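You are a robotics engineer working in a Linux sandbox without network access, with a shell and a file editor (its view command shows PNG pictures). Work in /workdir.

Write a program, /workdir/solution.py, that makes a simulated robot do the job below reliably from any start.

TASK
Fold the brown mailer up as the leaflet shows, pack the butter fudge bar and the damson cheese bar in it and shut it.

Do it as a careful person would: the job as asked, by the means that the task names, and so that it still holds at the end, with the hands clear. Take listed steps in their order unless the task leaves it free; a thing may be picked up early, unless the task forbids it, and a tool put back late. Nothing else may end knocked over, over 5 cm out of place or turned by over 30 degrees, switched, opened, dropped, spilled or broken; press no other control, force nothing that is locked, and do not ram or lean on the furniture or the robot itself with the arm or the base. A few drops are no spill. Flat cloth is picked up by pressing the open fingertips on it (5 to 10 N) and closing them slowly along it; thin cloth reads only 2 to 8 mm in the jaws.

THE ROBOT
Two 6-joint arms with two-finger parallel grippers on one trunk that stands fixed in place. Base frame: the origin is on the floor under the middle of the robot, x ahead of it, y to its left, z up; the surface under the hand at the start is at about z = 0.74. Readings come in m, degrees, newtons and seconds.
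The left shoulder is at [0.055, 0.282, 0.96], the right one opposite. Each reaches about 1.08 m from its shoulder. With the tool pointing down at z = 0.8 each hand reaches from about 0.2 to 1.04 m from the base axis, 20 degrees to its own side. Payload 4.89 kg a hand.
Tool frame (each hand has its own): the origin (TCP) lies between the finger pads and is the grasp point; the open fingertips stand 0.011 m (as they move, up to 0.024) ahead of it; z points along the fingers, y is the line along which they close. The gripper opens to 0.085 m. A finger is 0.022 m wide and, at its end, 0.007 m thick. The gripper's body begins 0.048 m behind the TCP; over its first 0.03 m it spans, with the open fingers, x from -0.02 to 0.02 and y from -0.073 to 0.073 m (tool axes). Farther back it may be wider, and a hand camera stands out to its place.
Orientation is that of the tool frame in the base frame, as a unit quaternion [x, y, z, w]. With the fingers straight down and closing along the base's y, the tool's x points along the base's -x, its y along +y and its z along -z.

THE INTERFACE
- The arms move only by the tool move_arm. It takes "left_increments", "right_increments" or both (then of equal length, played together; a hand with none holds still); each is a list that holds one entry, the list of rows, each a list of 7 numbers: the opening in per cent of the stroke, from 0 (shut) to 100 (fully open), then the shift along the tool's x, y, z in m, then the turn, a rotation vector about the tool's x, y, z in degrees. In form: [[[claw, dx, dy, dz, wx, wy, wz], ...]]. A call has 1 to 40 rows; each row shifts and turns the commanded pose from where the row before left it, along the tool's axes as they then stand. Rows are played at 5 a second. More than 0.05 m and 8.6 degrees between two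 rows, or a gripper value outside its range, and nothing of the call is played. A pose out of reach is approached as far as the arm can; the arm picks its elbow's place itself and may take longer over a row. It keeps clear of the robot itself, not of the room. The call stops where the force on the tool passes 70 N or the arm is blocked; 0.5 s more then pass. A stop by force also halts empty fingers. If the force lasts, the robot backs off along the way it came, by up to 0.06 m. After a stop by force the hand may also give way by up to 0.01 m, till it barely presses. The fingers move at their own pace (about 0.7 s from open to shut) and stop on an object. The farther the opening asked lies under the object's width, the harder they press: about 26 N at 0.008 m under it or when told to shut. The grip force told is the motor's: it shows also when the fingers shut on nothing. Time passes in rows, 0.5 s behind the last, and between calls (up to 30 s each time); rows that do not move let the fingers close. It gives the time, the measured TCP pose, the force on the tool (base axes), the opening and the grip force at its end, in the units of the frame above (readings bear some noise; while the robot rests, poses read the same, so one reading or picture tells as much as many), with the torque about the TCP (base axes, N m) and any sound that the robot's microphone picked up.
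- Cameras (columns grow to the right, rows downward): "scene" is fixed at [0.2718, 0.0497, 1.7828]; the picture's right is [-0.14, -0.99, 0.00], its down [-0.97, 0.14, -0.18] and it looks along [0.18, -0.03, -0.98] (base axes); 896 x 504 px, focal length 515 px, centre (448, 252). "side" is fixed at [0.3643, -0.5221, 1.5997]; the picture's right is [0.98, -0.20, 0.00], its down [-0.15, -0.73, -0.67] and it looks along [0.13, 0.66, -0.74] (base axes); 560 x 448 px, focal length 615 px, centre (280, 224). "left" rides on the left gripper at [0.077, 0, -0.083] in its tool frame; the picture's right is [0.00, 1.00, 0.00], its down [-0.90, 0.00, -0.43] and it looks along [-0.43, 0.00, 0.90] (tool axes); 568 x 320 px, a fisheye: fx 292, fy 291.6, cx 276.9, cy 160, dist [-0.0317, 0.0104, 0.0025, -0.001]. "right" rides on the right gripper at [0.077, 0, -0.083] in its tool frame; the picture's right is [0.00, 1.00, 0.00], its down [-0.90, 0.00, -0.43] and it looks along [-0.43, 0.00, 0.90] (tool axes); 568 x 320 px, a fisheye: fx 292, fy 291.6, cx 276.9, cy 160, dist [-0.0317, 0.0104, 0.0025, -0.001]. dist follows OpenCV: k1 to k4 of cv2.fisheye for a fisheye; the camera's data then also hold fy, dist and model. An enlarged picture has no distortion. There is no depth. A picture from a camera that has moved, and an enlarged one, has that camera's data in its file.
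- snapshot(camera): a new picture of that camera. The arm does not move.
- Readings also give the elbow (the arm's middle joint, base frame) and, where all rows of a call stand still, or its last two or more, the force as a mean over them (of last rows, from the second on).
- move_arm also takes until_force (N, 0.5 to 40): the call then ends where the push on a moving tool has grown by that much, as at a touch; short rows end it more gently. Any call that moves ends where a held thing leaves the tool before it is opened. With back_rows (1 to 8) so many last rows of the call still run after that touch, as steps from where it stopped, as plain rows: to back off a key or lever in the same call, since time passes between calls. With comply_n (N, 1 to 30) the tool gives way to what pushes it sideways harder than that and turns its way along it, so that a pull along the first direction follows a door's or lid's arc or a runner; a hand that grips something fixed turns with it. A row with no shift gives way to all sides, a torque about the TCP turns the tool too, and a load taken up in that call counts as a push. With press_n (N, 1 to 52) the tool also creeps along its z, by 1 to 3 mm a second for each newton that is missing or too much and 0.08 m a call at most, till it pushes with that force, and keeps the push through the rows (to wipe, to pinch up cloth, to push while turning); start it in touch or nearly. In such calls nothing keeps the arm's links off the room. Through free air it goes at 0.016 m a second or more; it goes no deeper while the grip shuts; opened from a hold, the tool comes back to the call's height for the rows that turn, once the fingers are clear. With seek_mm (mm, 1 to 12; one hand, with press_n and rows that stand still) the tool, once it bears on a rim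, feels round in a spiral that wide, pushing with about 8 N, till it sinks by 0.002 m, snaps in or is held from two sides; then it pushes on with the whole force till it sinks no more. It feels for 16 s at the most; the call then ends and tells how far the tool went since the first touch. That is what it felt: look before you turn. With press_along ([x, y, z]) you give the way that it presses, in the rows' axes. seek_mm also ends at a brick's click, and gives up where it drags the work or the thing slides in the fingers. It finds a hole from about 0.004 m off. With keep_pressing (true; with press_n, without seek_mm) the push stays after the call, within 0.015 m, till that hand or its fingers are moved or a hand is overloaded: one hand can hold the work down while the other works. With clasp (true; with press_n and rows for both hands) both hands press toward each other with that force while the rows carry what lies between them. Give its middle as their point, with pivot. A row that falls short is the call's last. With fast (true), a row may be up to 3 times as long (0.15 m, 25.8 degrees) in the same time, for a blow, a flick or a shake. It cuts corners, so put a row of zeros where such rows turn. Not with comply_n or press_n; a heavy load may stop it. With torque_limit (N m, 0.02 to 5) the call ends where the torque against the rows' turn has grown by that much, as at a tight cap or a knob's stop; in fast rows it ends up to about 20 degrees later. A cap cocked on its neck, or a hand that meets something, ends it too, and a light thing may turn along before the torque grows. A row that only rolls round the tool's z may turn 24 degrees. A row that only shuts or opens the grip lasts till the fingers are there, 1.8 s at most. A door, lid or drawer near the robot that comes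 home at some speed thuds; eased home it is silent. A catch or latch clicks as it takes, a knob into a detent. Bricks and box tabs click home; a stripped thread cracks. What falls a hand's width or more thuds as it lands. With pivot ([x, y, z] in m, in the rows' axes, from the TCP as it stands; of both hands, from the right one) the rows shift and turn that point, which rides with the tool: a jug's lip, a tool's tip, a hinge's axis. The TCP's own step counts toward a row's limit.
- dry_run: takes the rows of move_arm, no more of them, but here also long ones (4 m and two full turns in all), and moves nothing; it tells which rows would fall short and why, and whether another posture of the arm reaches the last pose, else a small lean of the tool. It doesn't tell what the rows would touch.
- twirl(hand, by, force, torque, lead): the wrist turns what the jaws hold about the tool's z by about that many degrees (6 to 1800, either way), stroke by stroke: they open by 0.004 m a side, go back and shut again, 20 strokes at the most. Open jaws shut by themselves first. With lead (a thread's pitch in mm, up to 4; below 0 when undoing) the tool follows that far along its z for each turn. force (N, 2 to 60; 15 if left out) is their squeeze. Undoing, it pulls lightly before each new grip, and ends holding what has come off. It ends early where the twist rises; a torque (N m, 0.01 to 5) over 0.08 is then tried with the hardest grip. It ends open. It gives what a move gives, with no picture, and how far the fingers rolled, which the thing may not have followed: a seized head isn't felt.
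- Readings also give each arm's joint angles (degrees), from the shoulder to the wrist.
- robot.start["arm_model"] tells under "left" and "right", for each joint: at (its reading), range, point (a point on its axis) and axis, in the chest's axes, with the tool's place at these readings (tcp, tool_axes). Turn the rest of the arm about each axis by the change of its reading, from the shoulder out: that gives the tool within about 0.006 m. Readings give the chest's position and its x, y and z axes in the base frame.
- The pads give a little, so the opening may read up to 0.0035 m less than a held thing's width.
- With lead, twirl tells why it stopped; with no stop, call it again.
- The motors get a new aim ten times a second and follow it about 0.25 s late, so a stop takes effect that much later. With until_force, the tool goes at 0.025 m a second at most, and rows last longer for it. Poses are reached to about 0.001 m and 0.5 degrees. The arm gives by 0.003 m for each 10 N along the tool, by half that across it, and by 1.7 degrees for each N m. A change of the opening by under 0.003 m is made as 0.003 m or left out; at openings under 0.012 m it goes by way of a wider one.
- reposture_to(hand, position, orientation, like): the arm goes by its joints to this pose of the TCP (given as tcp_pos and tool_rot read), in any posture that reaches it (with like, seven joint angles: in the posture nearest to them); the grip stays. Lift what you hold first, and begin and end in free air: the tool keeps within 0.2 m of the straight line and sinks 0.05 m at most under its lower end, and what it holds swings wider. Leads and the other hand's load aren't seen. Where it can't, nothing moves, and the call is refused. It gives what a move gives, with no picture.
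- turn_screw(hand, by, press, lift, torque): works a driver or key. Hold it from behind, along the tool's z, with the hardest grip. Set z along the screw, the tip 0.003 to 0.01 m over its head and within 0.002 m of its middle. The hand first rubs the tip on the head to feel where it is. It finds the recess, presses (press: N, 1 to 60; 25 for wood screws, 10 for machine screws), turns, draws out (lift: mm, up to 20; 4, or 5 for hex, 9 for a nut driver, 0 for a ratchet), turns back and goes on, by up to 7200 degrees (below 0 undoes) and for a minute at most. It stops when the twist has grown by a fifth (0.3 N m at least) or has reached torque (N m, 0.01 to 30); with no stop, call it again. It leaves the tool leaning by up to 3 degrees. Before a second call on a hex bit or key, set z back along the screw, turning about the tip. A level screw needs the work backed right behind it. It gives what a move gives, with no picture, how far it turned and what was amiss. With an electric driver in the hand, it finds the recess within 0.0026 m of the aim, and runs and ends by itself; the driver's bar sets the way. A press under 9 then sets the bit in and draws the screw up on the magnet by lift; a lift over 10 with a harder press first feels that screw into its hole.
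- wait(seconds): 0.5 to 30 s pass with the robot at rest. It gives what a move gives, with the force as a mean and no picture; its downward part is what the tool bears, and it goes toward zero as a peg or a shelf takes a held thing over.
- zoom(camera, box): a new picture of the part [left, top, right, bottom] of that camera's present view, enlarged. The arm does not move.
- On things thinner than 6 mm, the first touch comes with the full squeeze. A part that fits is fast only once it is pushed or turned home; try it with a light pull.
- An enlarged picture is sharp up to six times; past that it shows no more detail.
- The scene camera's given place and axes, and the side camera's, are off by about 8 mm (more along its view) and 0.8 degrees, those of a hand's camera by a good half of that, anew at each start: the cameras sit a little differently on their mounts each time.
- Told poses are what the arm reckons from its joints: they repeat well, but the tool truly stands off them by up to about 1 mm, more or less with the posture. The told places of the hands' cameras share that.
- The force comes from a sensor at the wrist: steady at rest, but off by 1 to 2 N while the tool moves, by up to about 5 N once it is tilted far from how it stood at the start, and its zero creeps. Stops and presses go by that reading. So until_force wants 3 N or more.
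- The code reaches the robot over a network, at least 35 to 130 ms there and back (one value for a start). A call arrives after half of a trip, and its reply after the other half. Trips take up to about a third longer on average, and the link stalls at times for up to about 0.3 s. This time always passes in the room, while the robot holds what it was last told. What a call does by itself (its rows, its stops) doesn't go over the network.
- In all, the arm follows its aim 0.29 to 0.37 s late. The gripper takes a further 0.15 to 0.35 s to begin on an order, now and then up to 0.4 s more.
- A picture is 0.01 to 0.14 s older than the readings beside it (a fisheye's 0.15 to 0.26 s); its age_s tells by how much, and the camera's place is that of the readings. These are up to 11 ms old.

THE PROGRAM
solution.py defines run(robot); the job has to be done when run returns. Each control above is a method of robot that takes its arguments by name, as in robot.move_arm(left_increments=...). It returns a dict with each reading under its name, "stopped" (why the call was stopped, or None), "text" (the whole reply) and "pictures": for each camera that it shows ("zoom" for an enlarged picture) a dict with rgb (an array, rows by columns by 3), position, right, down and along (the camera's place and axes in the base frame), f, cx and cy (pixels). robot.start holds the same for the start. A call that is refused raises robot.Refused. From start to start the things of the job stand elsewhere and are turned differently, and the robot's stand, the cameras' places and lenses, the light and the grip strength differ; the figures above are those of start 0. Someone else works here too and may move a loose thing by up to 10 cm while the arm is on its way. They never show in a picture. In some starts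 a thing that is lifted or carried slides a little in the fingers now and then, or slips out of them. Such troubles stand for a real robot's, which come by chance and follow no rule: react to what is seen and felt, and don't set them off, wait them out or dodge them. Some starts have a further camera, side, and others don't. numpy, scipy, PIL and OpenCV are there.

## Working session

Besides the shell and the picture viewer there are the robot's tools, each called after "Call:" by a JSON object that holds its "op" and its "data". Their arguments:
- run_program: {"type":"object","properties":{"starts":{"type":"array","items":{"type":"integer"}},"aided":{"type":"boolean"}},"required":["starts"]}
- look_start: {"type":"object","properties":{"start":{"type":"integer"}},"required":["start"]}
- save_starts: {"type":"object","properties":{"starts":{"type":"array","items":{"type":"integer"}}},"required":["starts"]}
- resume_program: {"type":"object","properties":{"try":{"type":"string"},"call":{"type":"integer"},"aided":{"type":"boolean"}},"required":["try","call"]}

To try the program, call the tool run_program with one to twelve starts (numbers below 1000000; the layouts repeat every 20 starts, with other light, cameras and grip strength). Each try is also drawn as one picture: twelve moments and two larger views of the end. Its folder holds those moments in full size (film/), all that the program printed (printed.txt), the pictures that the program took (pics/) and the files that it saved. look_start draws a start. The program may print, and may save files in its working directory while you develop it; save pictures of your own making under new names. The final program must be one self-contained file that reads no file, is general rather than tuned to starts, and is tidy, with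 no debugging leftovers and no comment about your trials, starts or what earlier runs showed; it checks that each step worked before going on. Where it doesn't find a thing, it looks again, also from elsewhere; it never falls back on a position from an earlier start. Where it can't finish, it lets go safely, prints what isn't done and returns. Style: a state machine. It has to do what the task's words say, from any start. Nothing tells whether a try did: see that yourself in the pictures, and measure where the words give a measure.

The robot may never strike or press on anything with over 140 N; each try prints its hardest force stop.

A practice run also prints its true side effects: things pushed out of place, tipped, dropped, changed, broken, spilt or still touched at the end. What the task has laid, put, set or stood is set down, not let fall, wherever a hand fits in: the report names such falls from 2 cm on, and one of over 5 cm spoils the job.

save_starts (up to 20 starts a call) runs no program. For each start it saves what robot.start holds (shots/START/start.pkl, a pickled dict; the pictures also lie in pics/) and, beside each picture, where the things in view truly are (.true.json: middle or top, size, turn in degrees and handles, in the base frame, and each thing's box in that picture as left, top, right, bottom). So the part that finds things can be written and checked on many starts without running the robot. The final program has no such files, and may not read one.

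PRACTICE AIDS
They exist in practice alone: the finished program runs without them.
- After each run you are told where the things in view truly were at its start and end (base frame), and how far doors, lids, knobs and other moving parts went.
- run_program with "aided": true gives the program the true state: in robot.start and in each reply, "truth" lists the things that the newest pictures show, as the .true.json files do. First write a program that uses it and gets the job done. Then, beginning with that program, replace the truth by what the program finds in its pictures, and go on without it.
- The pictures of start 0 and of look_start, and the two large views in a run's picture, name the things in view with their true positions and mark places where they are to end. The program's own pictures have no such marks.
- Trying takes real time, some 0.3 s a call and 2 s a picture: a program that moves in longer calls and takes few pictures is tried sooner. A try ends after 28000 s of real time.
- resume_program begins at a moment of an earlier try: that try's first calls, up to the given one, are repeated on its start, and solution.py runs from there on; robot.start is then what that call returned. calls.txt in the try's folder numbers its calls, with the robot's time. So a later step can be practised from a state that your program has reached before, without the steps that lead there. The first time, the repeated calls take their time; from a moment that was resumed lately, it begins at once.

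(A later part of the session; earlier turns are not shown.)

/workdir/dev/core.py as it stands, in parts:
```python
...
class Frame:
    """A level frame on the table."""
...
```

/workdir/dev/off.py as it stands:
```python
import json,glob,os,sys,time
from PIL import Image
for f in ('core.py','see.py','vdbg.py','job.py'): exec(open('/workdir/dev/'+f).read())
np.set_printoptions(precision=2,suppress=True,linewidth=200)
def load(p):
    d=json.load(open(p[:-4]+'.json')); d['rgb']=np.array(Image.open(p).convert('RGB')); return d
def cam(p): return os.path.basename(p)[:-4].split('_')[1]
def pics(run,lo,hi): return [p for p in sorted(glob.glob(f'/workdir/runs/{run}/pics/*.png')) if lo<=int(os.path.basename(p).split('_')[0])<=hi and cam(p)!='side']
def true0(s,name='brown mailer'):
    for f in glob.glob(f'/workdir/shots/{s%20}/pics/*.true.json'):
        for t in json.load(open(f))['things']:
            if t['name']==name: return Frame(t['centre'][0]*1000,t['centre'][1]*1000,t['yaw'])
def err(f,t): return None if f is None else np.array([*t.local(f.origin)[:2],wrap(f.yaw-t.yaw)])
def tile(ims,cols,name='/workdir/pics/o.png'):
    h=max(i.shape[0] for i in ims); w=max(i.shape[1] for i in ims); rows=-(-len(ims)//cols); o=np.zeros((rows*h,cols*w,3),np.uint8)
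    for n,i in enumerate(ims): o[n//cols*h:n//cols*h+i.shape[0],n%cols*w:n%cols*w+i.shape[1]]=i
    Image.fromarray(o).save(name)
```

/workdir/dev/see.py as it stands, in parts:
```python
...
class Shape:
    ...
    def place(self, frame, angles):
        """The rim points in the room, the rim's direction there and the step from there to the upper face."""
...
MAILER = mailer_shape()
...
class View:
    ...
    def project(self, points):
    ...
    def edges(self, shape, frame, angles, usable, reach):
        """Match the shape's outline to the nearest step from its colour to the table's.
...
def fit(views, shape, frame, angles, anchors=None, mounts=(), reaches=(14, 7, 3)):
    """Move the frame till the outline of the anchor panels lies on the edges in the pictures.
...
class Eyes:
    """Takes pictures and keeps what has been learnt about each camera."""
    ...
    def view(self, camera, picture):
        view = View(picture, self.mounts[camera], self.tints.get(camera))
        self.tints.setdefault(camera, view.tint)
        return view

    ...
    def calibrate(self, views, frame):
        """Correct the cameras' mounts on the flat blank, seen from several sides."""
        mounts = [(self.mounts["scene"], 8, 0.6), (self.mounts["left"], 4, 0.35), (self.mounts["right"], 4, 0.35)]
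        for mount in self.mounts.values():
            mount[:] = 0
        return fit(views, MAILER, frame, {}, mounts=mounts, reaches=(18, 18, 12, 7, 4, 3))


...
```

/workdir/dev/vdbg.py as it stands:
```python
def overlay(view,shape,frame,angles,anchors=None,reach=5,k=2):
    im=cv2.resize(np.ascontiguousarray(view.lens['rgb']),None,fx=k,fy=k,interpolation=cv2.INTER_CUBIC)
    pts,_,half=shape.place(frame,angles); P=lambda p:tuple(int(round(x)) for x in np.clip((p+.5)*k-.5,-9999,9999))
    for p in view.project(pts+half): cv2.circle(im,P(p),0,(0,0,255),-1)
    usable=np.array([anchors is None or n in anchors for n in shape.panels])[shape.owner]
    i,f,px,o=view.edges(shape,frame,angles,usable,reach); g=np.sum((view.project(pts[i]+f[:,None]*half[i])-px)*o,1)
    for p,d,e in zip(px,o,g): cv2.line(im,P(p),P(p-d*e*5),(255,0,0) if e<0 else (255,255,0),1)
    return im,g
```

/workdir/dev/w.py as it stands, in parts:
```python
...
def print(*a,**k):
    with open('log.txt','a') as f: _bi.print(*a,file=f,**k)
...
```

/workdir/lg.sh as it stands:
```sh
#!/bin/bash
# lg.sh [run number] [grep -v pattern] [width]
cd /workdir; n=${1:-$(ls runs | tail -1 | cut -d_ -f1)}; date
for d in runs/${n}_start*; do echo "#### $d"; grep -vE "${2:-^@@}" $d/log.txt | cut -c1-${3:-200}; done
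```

```bash
cd /workdir && ./lg.sh "" '^[0-9]+s |fit#.*moved [0-9]|mounts' 170
```

```text
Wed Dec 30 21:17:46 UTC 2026
#### runs/030_start13
== survey try0 call 0 t=0 cpu=0
  edge 0.0 230.0 bars ['2.7,-0.9,2.0', '-2.5,-4.4,1.0']
  box [381.8 -44.5] -58.7 unease 3.91 clear 34
== lay out try0 call 10 t=9 cpu=5
   TEXT left joints allow a turn about the tool's z of: [200.0, -140.0] / right joints allow a turn about the tool's z of: [170.0, -170.0] / stops so far: 1, the hardest 
Could not lay the blank out: the hands were stopped: stopped in row 4 (left hand): the force on the tool passed its limit at 92 N (the readings are from after the stop); 
== lay out try1 call 19 t=31 cpu=5
   TEXT left joints allow a turn about the tool's z of: [210.0, -130.0] / right joints allow a turn about the tool's z of: [180.0, -170.0] / stops so far: 2, the hardest 
Could not lay the blank out: the hands were stopped: stopped in row 4 (left hand): the force on the tool passed its limit at 83 N (the readings are from after the stop); 
Not done: lay the blank out; raise the front wall; raise the back wall; crease the back wall; crease the front wall; fold the right ears in; fold the left ears in; square
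#### runs/030_start2
== survey try0 call 0 t=0 cpu=0
  edge -0.0 278.0 bars ['1.8,-0.8,0.0', '-6.1,-1.5,2.0']
  box [ 499.2 -126.4] 65.9 unease 19.49 clear 32
== lay out try0 call 10 t=10 cpu=5
   TEXT left joints allow a turn about the tool's z of: [210.0, -130.0] / right joints allow a turn about the tool's z of: [170.0, -170.0] / stops so far: 1, the hardest 
Could not lay the blank out: the hands were stopped: stopped in row 6 (left hand): the force on the tool passed its limit at 73 N (the readings are from after the stop); 
== lay out try1 call 51 t=86 cpu=9
   TEXT left joints allow a turn about the tool's z of: [220.0, -120.0] / right joints allow a turn about the tool's z of: [190.0, -160.0] / stops so far: 2, the hardest 
Could not lay the blank out: the hands were stopped: stopped in row 4 (left hand): the force on the tool passed its limit at 145 N (the readings are from after the stop);
Not done: lay the blank out; raise the front wall; raise the back wall; crease the back wall; crease the front wall; fold the right ears in; fold the left ears in; square
#### runs/030_start6
== survey try0 call 0 t=0 cpu=0
  edge -0.0 430.0 bars ['1.1,-7.0,0.0', '5.1,0.6,1.0']
  box [553.9 -72.3] -118.3 unease 11.26 clear 65
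== lay out try0 call 14 t=17 cpu=6
   TEXT left joints allow a turn about the tool's z of: [180.0, -160.0] / right joints allow a turn about the tool's z of: [170.0, -170.0] / stops so far: 1, the hardest 
Could not lay the blank out: the hands were stopped: stopped in row 6 (right hand): the force on the tool passed its limit at 70 N (the readings are from after the stop);
== lay out try1 call 32 t=52 cpu=7
  box [526.8 -36.2] -97.3 unease 0.91 clear 88
== raise front try0 call 56 t=89 cpu=13
  gauge front 48 true 48.4
== raise back try0 call 75 t=123 cpu=13
  gauge back 59 true 58.9
== set back try0 call 100 t=182 cpu=14
  gauge back 91 true 90.0
== set front try0 call 110 t=210 cpu=14
  gauge front 91 true 90.3
== right ears try0 call 119 t=230 cpu=14
  gauge back 84 true 83.1
  gauge front 86 true 85.2
  gauge ('ear', 1, 1) 83 true 84.5
  gauge ('ear', 1, -1) 83 true 85.4
== left ears try0 call 128 t=264 cpu=14
  gauge back 84 true 83.6
  gauge front 85 true 84.9
  gauge ('ear', -1, 1) 83 true 84.3
  gauge ('ear', -1, -1) 83 true 82.9
== square try0 call 145 t=309 cpu=15
  gauge front 85 true 84.9
  gauge back 84 true 83.6
  gauge front 85 true 84.9
  gauge back 84 true 83.6
== raise left try0 call 145 t=309 cpu=15
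  fit#163 b n1 moved -1.0 err None
  fit#164 b n1 moved -1.0 err None
  fit#166 b n1 moved -1.0 err None
  fit#167 b n1 moved -1.0 err None
  fit#169 b n1 moved -1.0 err None
  fit#170 b n1 moved -1.0 err None
  fit#172 b n1 moved -1.0 err None
  fit#173 b n1 moved -1.0 err None
Could not raise the left wall: the mailer is not to be seen.
== raise left try1 call 177 t=364 cpu=17
  fit#184 b n1 moved -1.0 err None
  fit#185 b n1 moved -1.0 err None
  fit#187 b n1 moved -1.0 err None
  fit#188 b n1 moved -1.0 err None
  fit#190 b n1 moved -1.0 err None
  fit#191 b n1 moved -1.0 err None
  fit#193 b n1 moved -1.0 err None
  fit#194 b n1 moved -1.0 err None
Could not raise the left wall: the mailer is not to be seen.
Not done: raise the left wall; lock the left wall; raise the right wall; lock the right wall; pack the butter fudge bar; pack the damson cheese bar; fold the tuck flap; f
#### runs/030_start8
== survey try0 call 0 t=0 cpu=0
  edge -0.008 379.0 bars ['1.9,4.7,1.0', '-2.3,-3.4,0.0']
  box [ 662.9 -159.9] 0.8 unease 11.35 clear 8
== lay out try0 call 10 t=9 cpu=5
  box [485.9 -37.1] -87.3 unease 0.34 clear 105
== raise front try0 call 46 t=77 cpu=11
  gauge front 51 true 48.5
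== raise back try0 call 65 t=110 cpu=12
  gauge back 60 true 58.9
== set back try0 call 90 t=168 cpu=12
  gauge back 91 true 90.3
== set front try0 call 100 t=195 cpu=12
  gauge front 91 true 90.1
== right ears try0 call 109 t=214 cpu=13
  gauge back 84 true 83.5
  gauge front 86 true 85.1
  gauge ('ear', 1, 1) 83 true 84.0
  gauge ('ear', 1, -1) 83 true 82.2
== left ears try0 call 118 t=247 cpu=13
  gauge back 84 true 84.3
  gauge front 86 true 84.9
  gauge ('ear', -1, 1) 83 true 85.8
  gauge ('ear', -1, -1) 83 true 83.4
== square try0 call 135 t=290 cpu=13
  gauge front 86 true 84.9
  gauge back 84 true 84.3
  gauge front 86 true 84.9
  gauge back 84 true 84.3
== raise left try0 call 135 t=290 cpu=14
  fit#153 b n1 moved -1.0 err None
  fit#154 b n1 moved -1.0 err None
  fit#156 b n1 moved -1.0 err None
  fit#157 b n1 moved -1.0 err None
  fit#159 b n1 moved -1.0 err None
  fit#160 b n1 moved -1.0 err None
  fit#162 b n1 moved -1.0 err None
  fit#163 b n1 moved -1.0 err None
Could not raise the left wall: the mailer is not to be seen.
== raise left try1 call 167 t=344 cpu=16
  fit#174 b n1 moved -1.0 err None
  fit#175 b n1 moved -1.0 err None
  fit#177 b n1 moved -1.0 err None
  fit#178 b n1 moved -1.0 err None
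  fit#180 b n1 moved -1.0 err None
  fit#181 b n1 moved -1.0 err None
  fit#183 b n1 moved -1.0 err None
  fit#184 b n1 moved -1.0 err None
Could not raise the left wall: the mailer is not to be seen.
Not done: raise the left wall; lock the left wall; raise the right wall; lock the right wall; pack the butter fudge bar; pack the damson cheese bar; fold the tuck flap; f
```

```bash
cd /workdir && for s in 13 2 6 8; do echo "## $s"; awk '/== lay out/{p=1} /== raise front/{p=0} p' runs/030_start$s/log.txt | grep -E '^[0-9]+s l.* r\(' | grep -E 'F|STOP' | cut -c1-190; done; grep -m1 TEXT runs/030_start2/log.txt | cut -c1-900; ls runs/030_start8/pics | grep png | tail -22 | tr '\n' ' '
```

```text
## 13
19s l(-121,91,3) e0,-0,3 F-1.9,-0.5,9.4 r(224,-0,3) e1,-0,3 F1.6,-0.7,8.4 |  @1,-1,2 y-0 
20s l(-110,111,4) r(219,-24,4) STOP stopped in row 4 (left hand): the force on the tool passed its limit at 92 N (the readings are from after the stop); the commanded pose is now the mea |  
44s l(-164,-0,3) e-0,-0,3 F-2.2,-0.1,12.4 r(223,1,3) e-0,1,3 F-0.8,-1.1,8.6 |  @1,-1,2 y0 
45s l(-162,16,4) r(222,-10,4) F-0.1,-0.0,1.3 STOP stopped in row 4 (left hand): the force on the tool passed its limit at 83 N (the readings are from after the stop); the commanded pose is n
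## 2
40s l(111,164,3) e0,-0,3 F0.7,1.0,5.4 r(-122,-92,3) e1,-1,3 F-1.5,2.4,9.2 |  @-0,0,1 y0 
43s l(225,10,2) e0,-0,2 r(-109,97,3) e1,-2,3 F-2.8,-3.8,7.4 |  @15,30,2 y-24 
54s l(112,165,171) e1,0,1 F0.9,0.6,0.8 r(0,-104,170) |  @-0,-0,2 y1 d(-70,-315,10 y17) 
56s l(112,164,3) e-0,-1,3 F0.8,1.4,4.6 r(1,-103,3) e1,-0,3 F-1.6,0.2,7.3 |  @0,0,2 y0 d(-70,-314,10 y16) 
60s l(211,10,3) e-0,0,3 F-0.0,3.9,7.1 r(-76,-16,3) e1,-2,3 F1.4,-3.1,6.9 |  @-13,30,1 y-10 d(-70,-314,10 y16) 
61s l(211,10,102) e0,0,2 F1.0,0.4,-0.7 r(-77,-14,100) |  @-13,30,2 y-10 d(-70,-314,10 y16) 
65s l(209,225,215) F0.9,-0.8,0.8 o85 r(-91,-112,216) o85 |  @-13,30,2 y-10 d(-70,-314,10 y16) 
73s l(1,184,3) e-0,0,3 F-0.1,1.6,6.6 r(1,-103,3) e1,-0,3 F-1.6,-0.1,7.5 |  @-0,1,1 y0 d(2,-348,10 y26) 
75s l(63,181,3) F0.5,0.0,2.3 r(-25,-91,4) STOP stopped in row 6 (left hand): the force on the tool passed its limit at 73 N (the readings are from after the stop); the commanded pose is now 
100s l(1,285,3) e-1,1,3 F-0.8,2.4,11.4 r(-1,-102,3) e-1,1,3 F-3.0,0.1,9.8 |  @-0,-0,2 y1 d(22,-352,10 y29) 
102s l(21,284,3) F1.2,2.6,5.5 r(-5,-101,4) STOP stopped in row 4 (left hand): the force on the tool passed its limit at 145 N (the readings are from after the stop); the commanded pose is no
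## 6
23s l(-222,1,4) e1,1,4 F0.7,-2.8,9.0 r(163,-0,4) e-0,-0,4 F1.5,-1.1,8.0 |  @-1,-0,2 y0 d(83,357,10 y33) 
26s l(-211,-167,1) F-0.9,1.8,3.4 r(130,15,3) e1,-0,3 F6.7,-1.7,12.6 |  @-12,-11,2 y6 d(83,357,10 y33) 
39s l(-223,2,3) e1,0,3 F0.1,-1.8,8.8 r(221,-0,3) e0,-1,3 F0.1,-1.6,9.1 |  @-1,-1,2 y-0 
40s l(-224,-63,5) r(214,15,3) F0.4,1.4,1.7 STOP stopped in row 6 (right hand): the force on the tool passed its limit at 70 N (the readings are from after the stop); the commanded pose is no
65s l(-224,1,3) e-1,0,3 F-0.3,-1.0,7.2 r(222,1,3) e0,0,3 F1.3,-1.6,11.6 |  @-1,-1,2 y-0 
67s l(-223,-104,1) r(205,26,3) e1,-0,3 F5.4,-5.4,14.7 |  @-7,-8,2 y5 
80s l(-223,1,3) e0,-0,3 F-0.1,-0.5,6.3 r(223,3,3) e0,1,3 F1.0,-1.5,10.8 |  @-2,0,2 y-0 
82s l(-224,-75,4) e-0,2,4 F1.3,4.2,6.9 r(212,16,3) e0,0,3 F4.3,-5.1,12.6 |  @-6,-10,2 y5 
## 8
20s l(1,284,3) e0,-0,3 F-1.3,1.0,7.2 r(123,-90,4) e0,-0,4 F-1.8,0.5,6.6 |  @-1,1,2 y-1 d(54,-292,10 y-43) 
24s l(126,226,3) e1,1,3 F-2.3,6.0,10.4 r(-146,-59,3) e2,-1,3 F4.2,-2.9,9.4 |  @-63,14,2 y-32 d(54,-292,10 y-43) 
38s l(-111,167,3) e0,0,3 F-2.8,0.4,9.7 r(223,2,4) e0,0,4 F-1.9,-0.8,6.5 |  @-1,1,2 y-0 b(-48,424,10 y42) 
42s l(-80,223,3) e1,1,3 F-3.2,3.2,9.0 r(-51,-150,1) F3.0,-0.1,3.0 |  @-114,16,2 y-41 b(-48,424,10 y42) 
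55s l(-222,0,3) e1,-0,3 F-2.2,-2.0,9.2 r(223,1,4) e0,-0,4 F-1.0,-2.5,9.3 |  @-0,-0,2 y-1 
58s l(-265,58,3) e2,-0,3 F1.8,-3.4,7.8 r(158,-83,3) e2,2,3 F2.5,3.4,8.9 |  @-31,-5,2 y-12 
70s l(-222,1,3) e0,1,3 F-1.4,-1.7,10.2 r(223,2,3) e0,1,3 F-0.5,-1.3,8.4 |  @-1,-1,2 y-0 
72s l(-242,15,3) e1,-0,3 F2.4,-3.2,8.3 r(200,-39,4) e1,2,4 F1.6,3.5,7.0 |  @-14,-7,2 y-5 
   TEXT left joints allow a turn about the tool's z of: [210.0, -130.0] / right joints allow a turn about the tool's z of: [170.0, -170.0] / stops so far: 1, the hardest at 73 N / stopped in row 6 (left hand): the force on the tool passed its limit at 73 N (the readings are from after the stop); the commanded pose is now the measured one
167_left.png 170_left.png 171_right.png 176_left.png 187_left.png 188_scene.png 190_left.png 191_scene.png 193_left.png 194_scene.png 196_left.png 197_scene.png 203_left.png 204_right.png 209_left.png 210_scene.png 212_left.png 213_scene.png 215_left.png 216_scene.png 218_left.png 219_scene.png 
```

```bash
cd /workdir && cat >> dev/off.py <<'EOF'
import pickle,zlib
def state(run,call):
    f=sorted(glob.glob(f'/workdir/runs/{run}/state_{call:04d}*'))[0]; d=pickle.loads(zlib.decompress(open(f,'rb').read()))
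    E=Eyes(None); E.tints=d['_tints']
    for k,v in d['_mounts'].items(): E.mounts[k][:]=v
    return d,E,Frame(*d['_box'])
def anchors(springy):
    firm=[None]
    for n,p in MAILER.panels.items():
        if n not in springy and p.parent in firm: firm.append(n)
    return firm
EOF
cat > dev/v7.py <<'EOF'
exec(open('/workdir/dev/off.py').read())
d,E,B=state('030_start8',135); A=d['angles']; sp=d['springy']|{('outer',-1),('inner',-1)}; ims=[]; print(A,d['springy'])
for p in pics('030_start8',176,204):
    if cam(p)=='scene' or p.endswith(('193_left.png',)): continue
    if '176' not in p: A.update({('outer',-1):46,('top',-1):2,('inner',-1):19})
    v=E.view(cam(p),load(p)); im,r=overlay(v,MAILER,B,A,anchors(sp),k=1); ims.append(im); print(p[-13:],len(r),np.mean(abs(r)<1.5))
tile(ims,2)
EOF
python3 dev/v7.py
```

```text
{'front': 86.0, 'back': 84.0, 'tuck': 2, ('ear', -1, 1): 83.0, ('ear', 1, 1): 83.0, ('ear', -1, -1): 83.0, ('ear', 1, -1): 83.0} {'back', ('ear', -1, -1), ('ear', -1, 1), ('ear', 1, -1), ('ear', 1, 1), 'tuck', 'front'}
/176_left.png 6 1.0
/187_left.png 4 1.0
/190_left.png 9 0.1111111111111111
/196_left.png 2 1.0
/203_left.png 30 0.9666666666666667
204_right.png 89 0.5955056179775281
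```

View /workdir/pics/o.png

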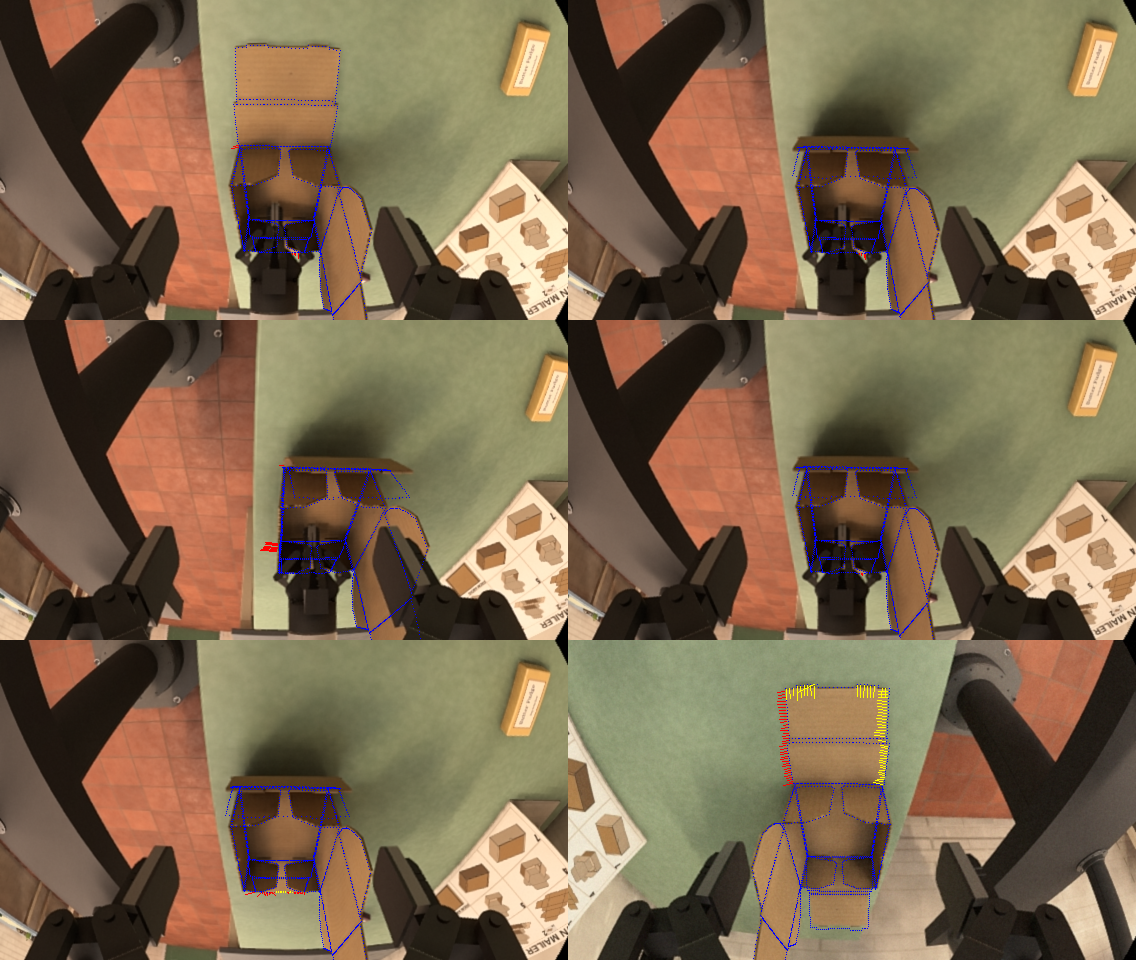

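```bash
cd /workdir && for s in 8 6; do awk '/== raise front/{p=1} p' runs/030_start$s/log.txt | grep -E '^==|fit#.*moved [0-9]' | sed -E 's/ try. call.*//; s/  fit#[0-9]+ b//; s/moved/m/; s/ err//' | tr '\n' ';' | sed 's/==/\n/g'; done; echo; awk '/== raise front/{p=1} p' runs/030_start6/log.txt | grep -E '^[0-9]+s' | grep -E 'F-?[0-9]+\.[0-9],' | awk 'NR<=200' | cut -d'|' -f1 | cut -c1-70 | paste - - | head -50
```

```text
 raise front; n2 m 0.2 0.1,0.9,0.7; n1 m 0.9 -0.7,0.9,0.7; n1 m 1.1 -0.5,0.5,1.0;
 raise back; n2 m 0.8 0.1,0.5,0.9; n1 m 1.1 -0.9,0.7,0.9; n1 m 4.6 -1.5,1.1,0.2;
 set back; n1 m 0.0 -1.6,1.1,0.2; n1 m 0.5 -1.1,1.1,0.3;
 set front; n1 m 0.1 -1.1,1.1,0.2; n1 m 2.7 -1.1,1.1,0.6;
 right ears; n1 m 0.0 -1.1,1.2,0.6; n1 m 0.4 -1.5,1.2,0.6;
 left ears; n2 m 2.6 0.9,0.9,0.7; n1 m 0.4 0.9,0.7,0.6; n1 m 0.5 1.2,0.6,0.5;
 square; n1 m 0.0 1.2,0.6,0.6; n1 m 0.0 1.2,0.6,0.6;
 raise left; n2 m 0.7 1.2,1.0,0.7; n1 m 1.3 1.3,0.1,0.5;
 raise left; n2 m 3.4 -1.2,0.7,0.7;
 raise front; n2 m 0.4 0.9,1.2,-0.3; n1 m 3.5 -2.2,2.2,-0.4; n1 m 3.4 -2.1,2.2,0.2;
 raise back; n2 m 3.3 0.6,1.0,0.3; n1 m 3.5 -2.4,2.2,0.2; n1 m 4.1 -2.3,1.7,-0.1;
 set back; n1 m 0.0 -2.2,1.7,-0.1; n1 m 0.4 -2.0,2.0,-0.1;
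 set front; n1 m 0.1 -1.9,2.0,-0.1; n1 m 1.5 -2.0,2.2,0.1;
 right ears; n1 m 0.1 -2.0,2.2,0.1; n1 m 0.2 -2.0,2.0,0.1;
 left ears; n2 m 4.3 1.5,1.1,0.4; n1 m 1.1 2.3,0.7,0.3; n1 m 0.5 1.9,0.7,0.2;
 square; n1 m 0.0 1.9,0.7,0.2; n1 m 0.0 1.9,0.7,0.2;
 raise left; n2 m 0.8 1.7,1.3,0.4; n1 m 1.6 2.5,0.3,0.1;
 raise left; n2 m 4.8 -1.7,2.4,0.2;
97s l(-30,69,8) F0.2,0.0,1.8 o85 STOP touch 	100s l(-30,69,7) e-1,-5,19 F-1.4,-11.7,47.3 o86 
109s [lF46] r(30,-105,1) e0,-6,2 F0.7,-14.1,4.2 o42 	111s [lF46] r(31,-100,25) e0,-4,-0 F0.0,-9.5,-0.8 o41 
111s [lF46] r(31,-100,25) e0,-4,-0 F0.0,-9.5,-0.8 o41 	113s [lF46] r(30,-89,43) e0,-5,2 F0.5,-11.1,4.3 o42 
118s [lF46] r(30,-31,60) e-0,-1,2 F-0.5,-3.4,1.9 o40 	134s l(-29,180,8) F0.3,0.1,1.5 o85 STOP touch 
136s l(-29,181,7) e-1,-5,16 F-1.6,-11.5,41.1 o86 	145s [lF42] r(25,278,4) e-0,5,-0 F-0.8,13.3,-0.5 o42 
147s [lF41] r(25,273,26) e-0,4,-0 F-1.0,10.0,-0.6 o41 	149s [lF41] r(25,263,43) e0,4,1 F3.0,8.5,2.0 o41 
154s [lF41] r(24,235,48) e-1,2,1 F0.2,5.1,1.6 o41 	157s [lF41] r(24,253,39) e-1,3,1 F-0.9,6.0,0.3 o3 
164s l(-190,1,8) F0.2,-0.3,1.3 o85 STOP touch 	166s l(-190,1,8) e1,-4,16 F2.8,-8.8,41.0 o86 
174s [lF41] r(25,-68,177) F-1.1,0.9,2.8 o3 	195s [lF41] r(25,24,52) F-1.0,0.7,1.8 
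198s [lF40] r(24,16,33) e-1,2,10 F0.4,1.4,23.2 	199s [lF40] r(25,14,30) e-1,2,12 F-0.4,2.2,27.5 
201s [lF40] r(24,13,27) e-2,1,14 F-1.0,-1.5,32.5 	202s [lF40] r(24,12,21) e-2,-0,13 F-3.0,-4.6,29.6 
217s [lF43] r(24,-33,45) F0.2,-3.2,0.7 	220s [lF42] r(25,-10,35) e-0,3,12 F5.5,-0.2,27.9 
221s [lF42] r(24,-10,32) e-1,6,14 F3.1,5.4,28.5 	222s [lF42] r(24,-12,26) e-2,6,13 F2.2,9.0,26.5 
224s [lF42] r(25,-16,19) e-2,3,9 F-1.7,3.6,19.0 	235s [lF43] r(151,135,33) F2.8,-1.4,0.1 
245s [lF43] r(200,12,91) F2.1,-1.5,-0.2 	248s [lF42] r(145,-136,39) F1.7,-0.8,0.3 
255s [lF43] r(57,-33,12) F1.4,0.3,0.5 	259s [lF43] r(178,-31,106) F1.0,-1.3,-0.5 
271s r(189,-0,17) F1.6,-1.0,0.3 o85 	273s r(190,-0,8) F1.4,-0.4,1.1 o85 STOP touch 
275s r(190,-0,7) e-0,-3,16 F-0.3,-8.5,40.6 o86 	314s l(-255,-10,215) o85 r(255,-9,215) F1.0,-1.0,-0.7 o85 
317s r(35,-12,18) F1.5,-0.6,0.2 	319s r(35,-12,7) F0.6,-0.3,1.6 STOP touch 
321s r(35,-12,7) e1,-3,15 F3.4,-8.2,36.5 	329s l(-213,-0,4) e-5,-0,1 F-12.3,-0.7,2.1 o42 [rF36] 
331s l(-208,-0,30) e-3,-0,1 F-6.5,-0.1,1.3 o41 [rF36] 	333s l(-188,-0,56) e-3,-0,3 F-7.8,-2.8,6.7 o42 [rF36] 
341s l(-40,0,116) F0.4,1.0,1.9 o40 [rF36] 	351s l(-254,-69,215) F1.2,0.8,-0.2 o85 [rF37] 
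364s r(70,-13,109) F1.2,-0.8,-0.1 	370s r(36,-12,16) F1.5,-0.4,0.9 
372s r(36,-12,7) F1.1,-0.5,1.6 STOP touch 	374s r(36,-12,7) e1,-3,15 F3.4,-7.7,36.3 
```

```bash
cd /workdir && cat > dev/v8.py <<'EOF'
exec(open('/workdir/dev/off.py').read())
def joint(E,V,f,free,bias=False,rounds=(7,4,3)):
    cams=list(E.mounts); base={id(v):(v.lens['f'],v.lens.get('fy'),v.lens['cx'],v.lens['cy']) for v in V}; us=np.ones(len(MAILER.rim),bool)
    x=np.r_[f.origin[:2],f.yaw,np.concatenate([E.mounts[c] for c in cams]),np.zeros(3),np.zeros(3)]
    sp=np.r_[50,50,20,[8]*3,[.6]*3,([4]*3+[.35]*3)*2,[2. if free else 1e-4]*3,[1 if bias else 1e-4]*3]; x0=np.r_[x[:3],np.zeros(24)]
    ci={id(v):[i for i,c in enumerate(cams) if v.mount is E.mounts[c]][0] for v in V}
    def up(x):
        for i,c in enumerate(cams): E.mounts[c][:]=x[3+6*i:9+6*i]
        for v in V:
            k=1+x[21+ci[id(v)]]/100; v.lens['f']=base[id(v)][0]*k
            if base[id(v)][1]: v.lens['fy']=base[id(v)][1]*k
        return Frame(*x[:3])
    def gaps(x):
        P,_,h=MAILER.place(up(x),{}); return [np.sum((v.project(P[i]+fa[:,None]*h[i])-px)*o,1)-x[24+ci[id(v)]] for v,(i,fa,px,o) in zip(V,M)]
    for r in rounds:
        M=[v.edges(MAILER,up(x),{},us,r) for v in V]
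        x=optimize.least_squares(lambda x:(lambda g:np.r_[.5*g/(1+(g*4/r)**2)**.35,(x-x0)/sp])(np.concatenate(gaps(x))),x,x_scale=sp,max_nfev=15).x
    g=gaps(x); return up(x),x,[round(float(np.mean(np.minimum(abs(a),2))),2) for a in g]
for run,s,lo in (('030_start6',6,1),('030_start8',8,1),('030_start2',2,1),('030_start13',13,1),('029_start5',5,1),('029_start19',19,1)):
  for free,bias in ((0,0),(1,0),(0,1)):
    E=Eyes(None)
    for p in pics(run,0,0): E.view(cam(p),load(p))
    P=pics(run,1,16)[:7]; P=P[-1:]+P[:-1]; V=[E.view(cam(p),load(p)) for p in P]; t=true0(s)
    f=E.calibrate(V,t); f,x,res=joint(E,V,f,free,bias)
    print(s,free,bias,err(f,t),'z',x[[5,11,17]],'f',x[21:24] if free else x[24:],res)
    if not free and not bias: print('    single',*[err(fit([v],MAILER,f,{},reaches=(5,3)),f) for v in V])
EOF
python3 dev/v8.py
```

```text
6 0 0 [ 1.22  0.52 -0.26] z [-6.48 -5.78  6.13] f [0. 0. 0.] [0.2, 0.36, 0.66, 0.29, 0.3, 0.39, 0.77]
    single [0.02 0.03 0.03] [0.82 0.07 0.08] [-0.34 -1.31 -0.04] [0.67 0.24 0.1 ] [-0.77  0.08 -0.02] [0.53 0.81 0.06] [-3.71  0.46 -0.19]
6 1 0 [ 1.39  0.63 -0.24] z [-0.73 -5.19  0.44] f [-0.56 -0.13  1.21] [0.19, 0.33, 0.77, 0.27, 0.31, 0.36, 0.72]
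6 0 1 [ 0.02  0.03 -0.31] z [-6.41 -3.33  6.6 ] f [0.01 0.72 0.37] [0.2, 0.5, 0.39, 0.46, 0.27, 0.42, 0.38]
8 0 0 [0.89 0.15 0.83] z [ 7.83  0.49 -5.24] f [-0.  0.  0.] [0.2, 0.3, 0.4, 0.29, 0.24, 0.55, 0.47]
    single [-0.02 -0.01 -0.01] [-0.35 -0.06  0.02] [-0.39  0.53 -0.02] [-0.14 -0.31  0.08] [ 0.19 -0.13 -0.04] [ 0.71 -1.46  0.08] [ 0.53  0.72 -0.02]
8 1 0 [0.9  0.15 0.83] z [ 1.69  0.46 -4.83] f [ 0.62  0.01 -0.09] [0.21, 0.29, 0.4, 0.29, 0.23, 0.55, 0.47]
8 0 1 [ 0.56 -0.    0.84] z [ 6.88  1.31 -3.7 ] f [-0.1   0.34  0.46] [0.2, 0.29, 0.39, 0.26, 0.29, 0.34, 0.36]
2 0 0 [-0.31 -0.33 -0.11] z [-1.91  0.97 -5.61] f [0. 0. 0.] [0.21, 0.37, 0.32, 0.24, 0.23, 0.31, 0.67]
    single [-0.03 -0.01 -0.02] [-0.6  -0.12 -0.03] [-0.02  0.11  0.08] [ 0.18 -0.02  0.07] [0.25 0.3  0.03] [-0.33 -0.44  0.01] [ 2.51 -0.19 -0.12]
2 1 0 [-0.41 -0.36 -0.13] z [ 0.13  3.38 -8.54] f [-0.21 -0.49  0.67] [0.21, 0.32, 0.28, 0.24, 0.21, 0.3, 0.6]
2 0 1 [ 0.33  0.07 -0.16] z [-0.55  2.57 -5.05] f [0.12 0.54 0.22] [0.2, 0.34, 0.3, 0.27, 0.29, 0.29, 0.38]
13 0 0 [-0.87  1.45  0.28] z [-8.41 -3.13  2.29] f [-0.  0.  0.] [0.19, 0.33, 0.3, 0.26, 0.22, 0.5, 0.27]
    single [-0.05 -0.   -0.02] [ 0.49 -0.39  0.01] [-0.6   0.04 -0.03] [0.16 0.2  0.05] [-0.11 -0.03 -0.04] [ 1.43 -0.11  0.16] [-0.47  0.34 -0.07]
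13 1 0 [-0.7   1.35  0.29] z [-0.64  0.48 -0.86] f [-0.81 -0.77  0.68] [0.2, 0.3, 0.31, 0.22, 0.24, 0.46, 0.27]
13 0 1 [-0.83  1.38  0.28] z [-8.55 -2.35  3.01] f [-0.02  0.33  0.22] [0.2, 0.31, 0.26, 0.29, 0.22, 0.34, 0.23]
5 0 0 [ 0.19 -0.06  0.81] z [-5.31  0.4  -7.79] f [-0.  0.  0.] [0.19, 0.3, 0.32, 0.29, 0.2, 0.32, 0.33]
    single [0.01 0.01 0.01] [ 0.2  -0.23 -0.  ] [-0.63 -0.15  0.01] [ 0.54 -0.03  0.07] [-0.05  0.12 -0.05] [ 0.48  0.17 -0.01] [-1.15  0.28 -0.08]
5 1 0 [ 0.21 -0.04  0.82] z [-0.39  0.53 -5.77] f [-0.52 -0.03 -0.4 ] [0.19, 0.3, 0.34, 0.29, 0.21, 0.32, 0.32]
5 0 1 [ 0.39 -0.13  0.8 ] z [-5.31  0.9  -6.89] f [0.   0.14 0.32] [0.19, 0.27, 0.29, 0.26, 0.23, 0.3, 0.24]
19 0 0 [-0.54  0.09 -0.62] z [ 4.53 -2.69 -9.72] f [-0.  0.  0.] [0.19, 0.34, 0.29, 0.24, 0.2, 0.53, 0.48]
    single [ 0.05 -0.    0.03] [-0.67 -0.16 -0.02] [0.01 0.39 0.  ] [ 0.08 -0.16  0.02] [ 0.07 -0.04 -0.02] [-0.3  -1.31 -0.08] [ 1.11  0.61 -0.12]
19 1 0 [-0.52  0.08 -0.61] z [ 0.37 -0.78 -7.84] f [ 0.43 -0.4  -0.39] [0.19, 0.33, 0.29, 0.24, 0.2, 0.53, 0.51]
19 0 1 [-0.55  0.13 -0.6 ] z [ 2.25 -1.52 -8.24] f [-0.22  0.44  0.47] [0.16, 0.31, 0.31, 0.23, 0.24, 0.38, 0.32]
```

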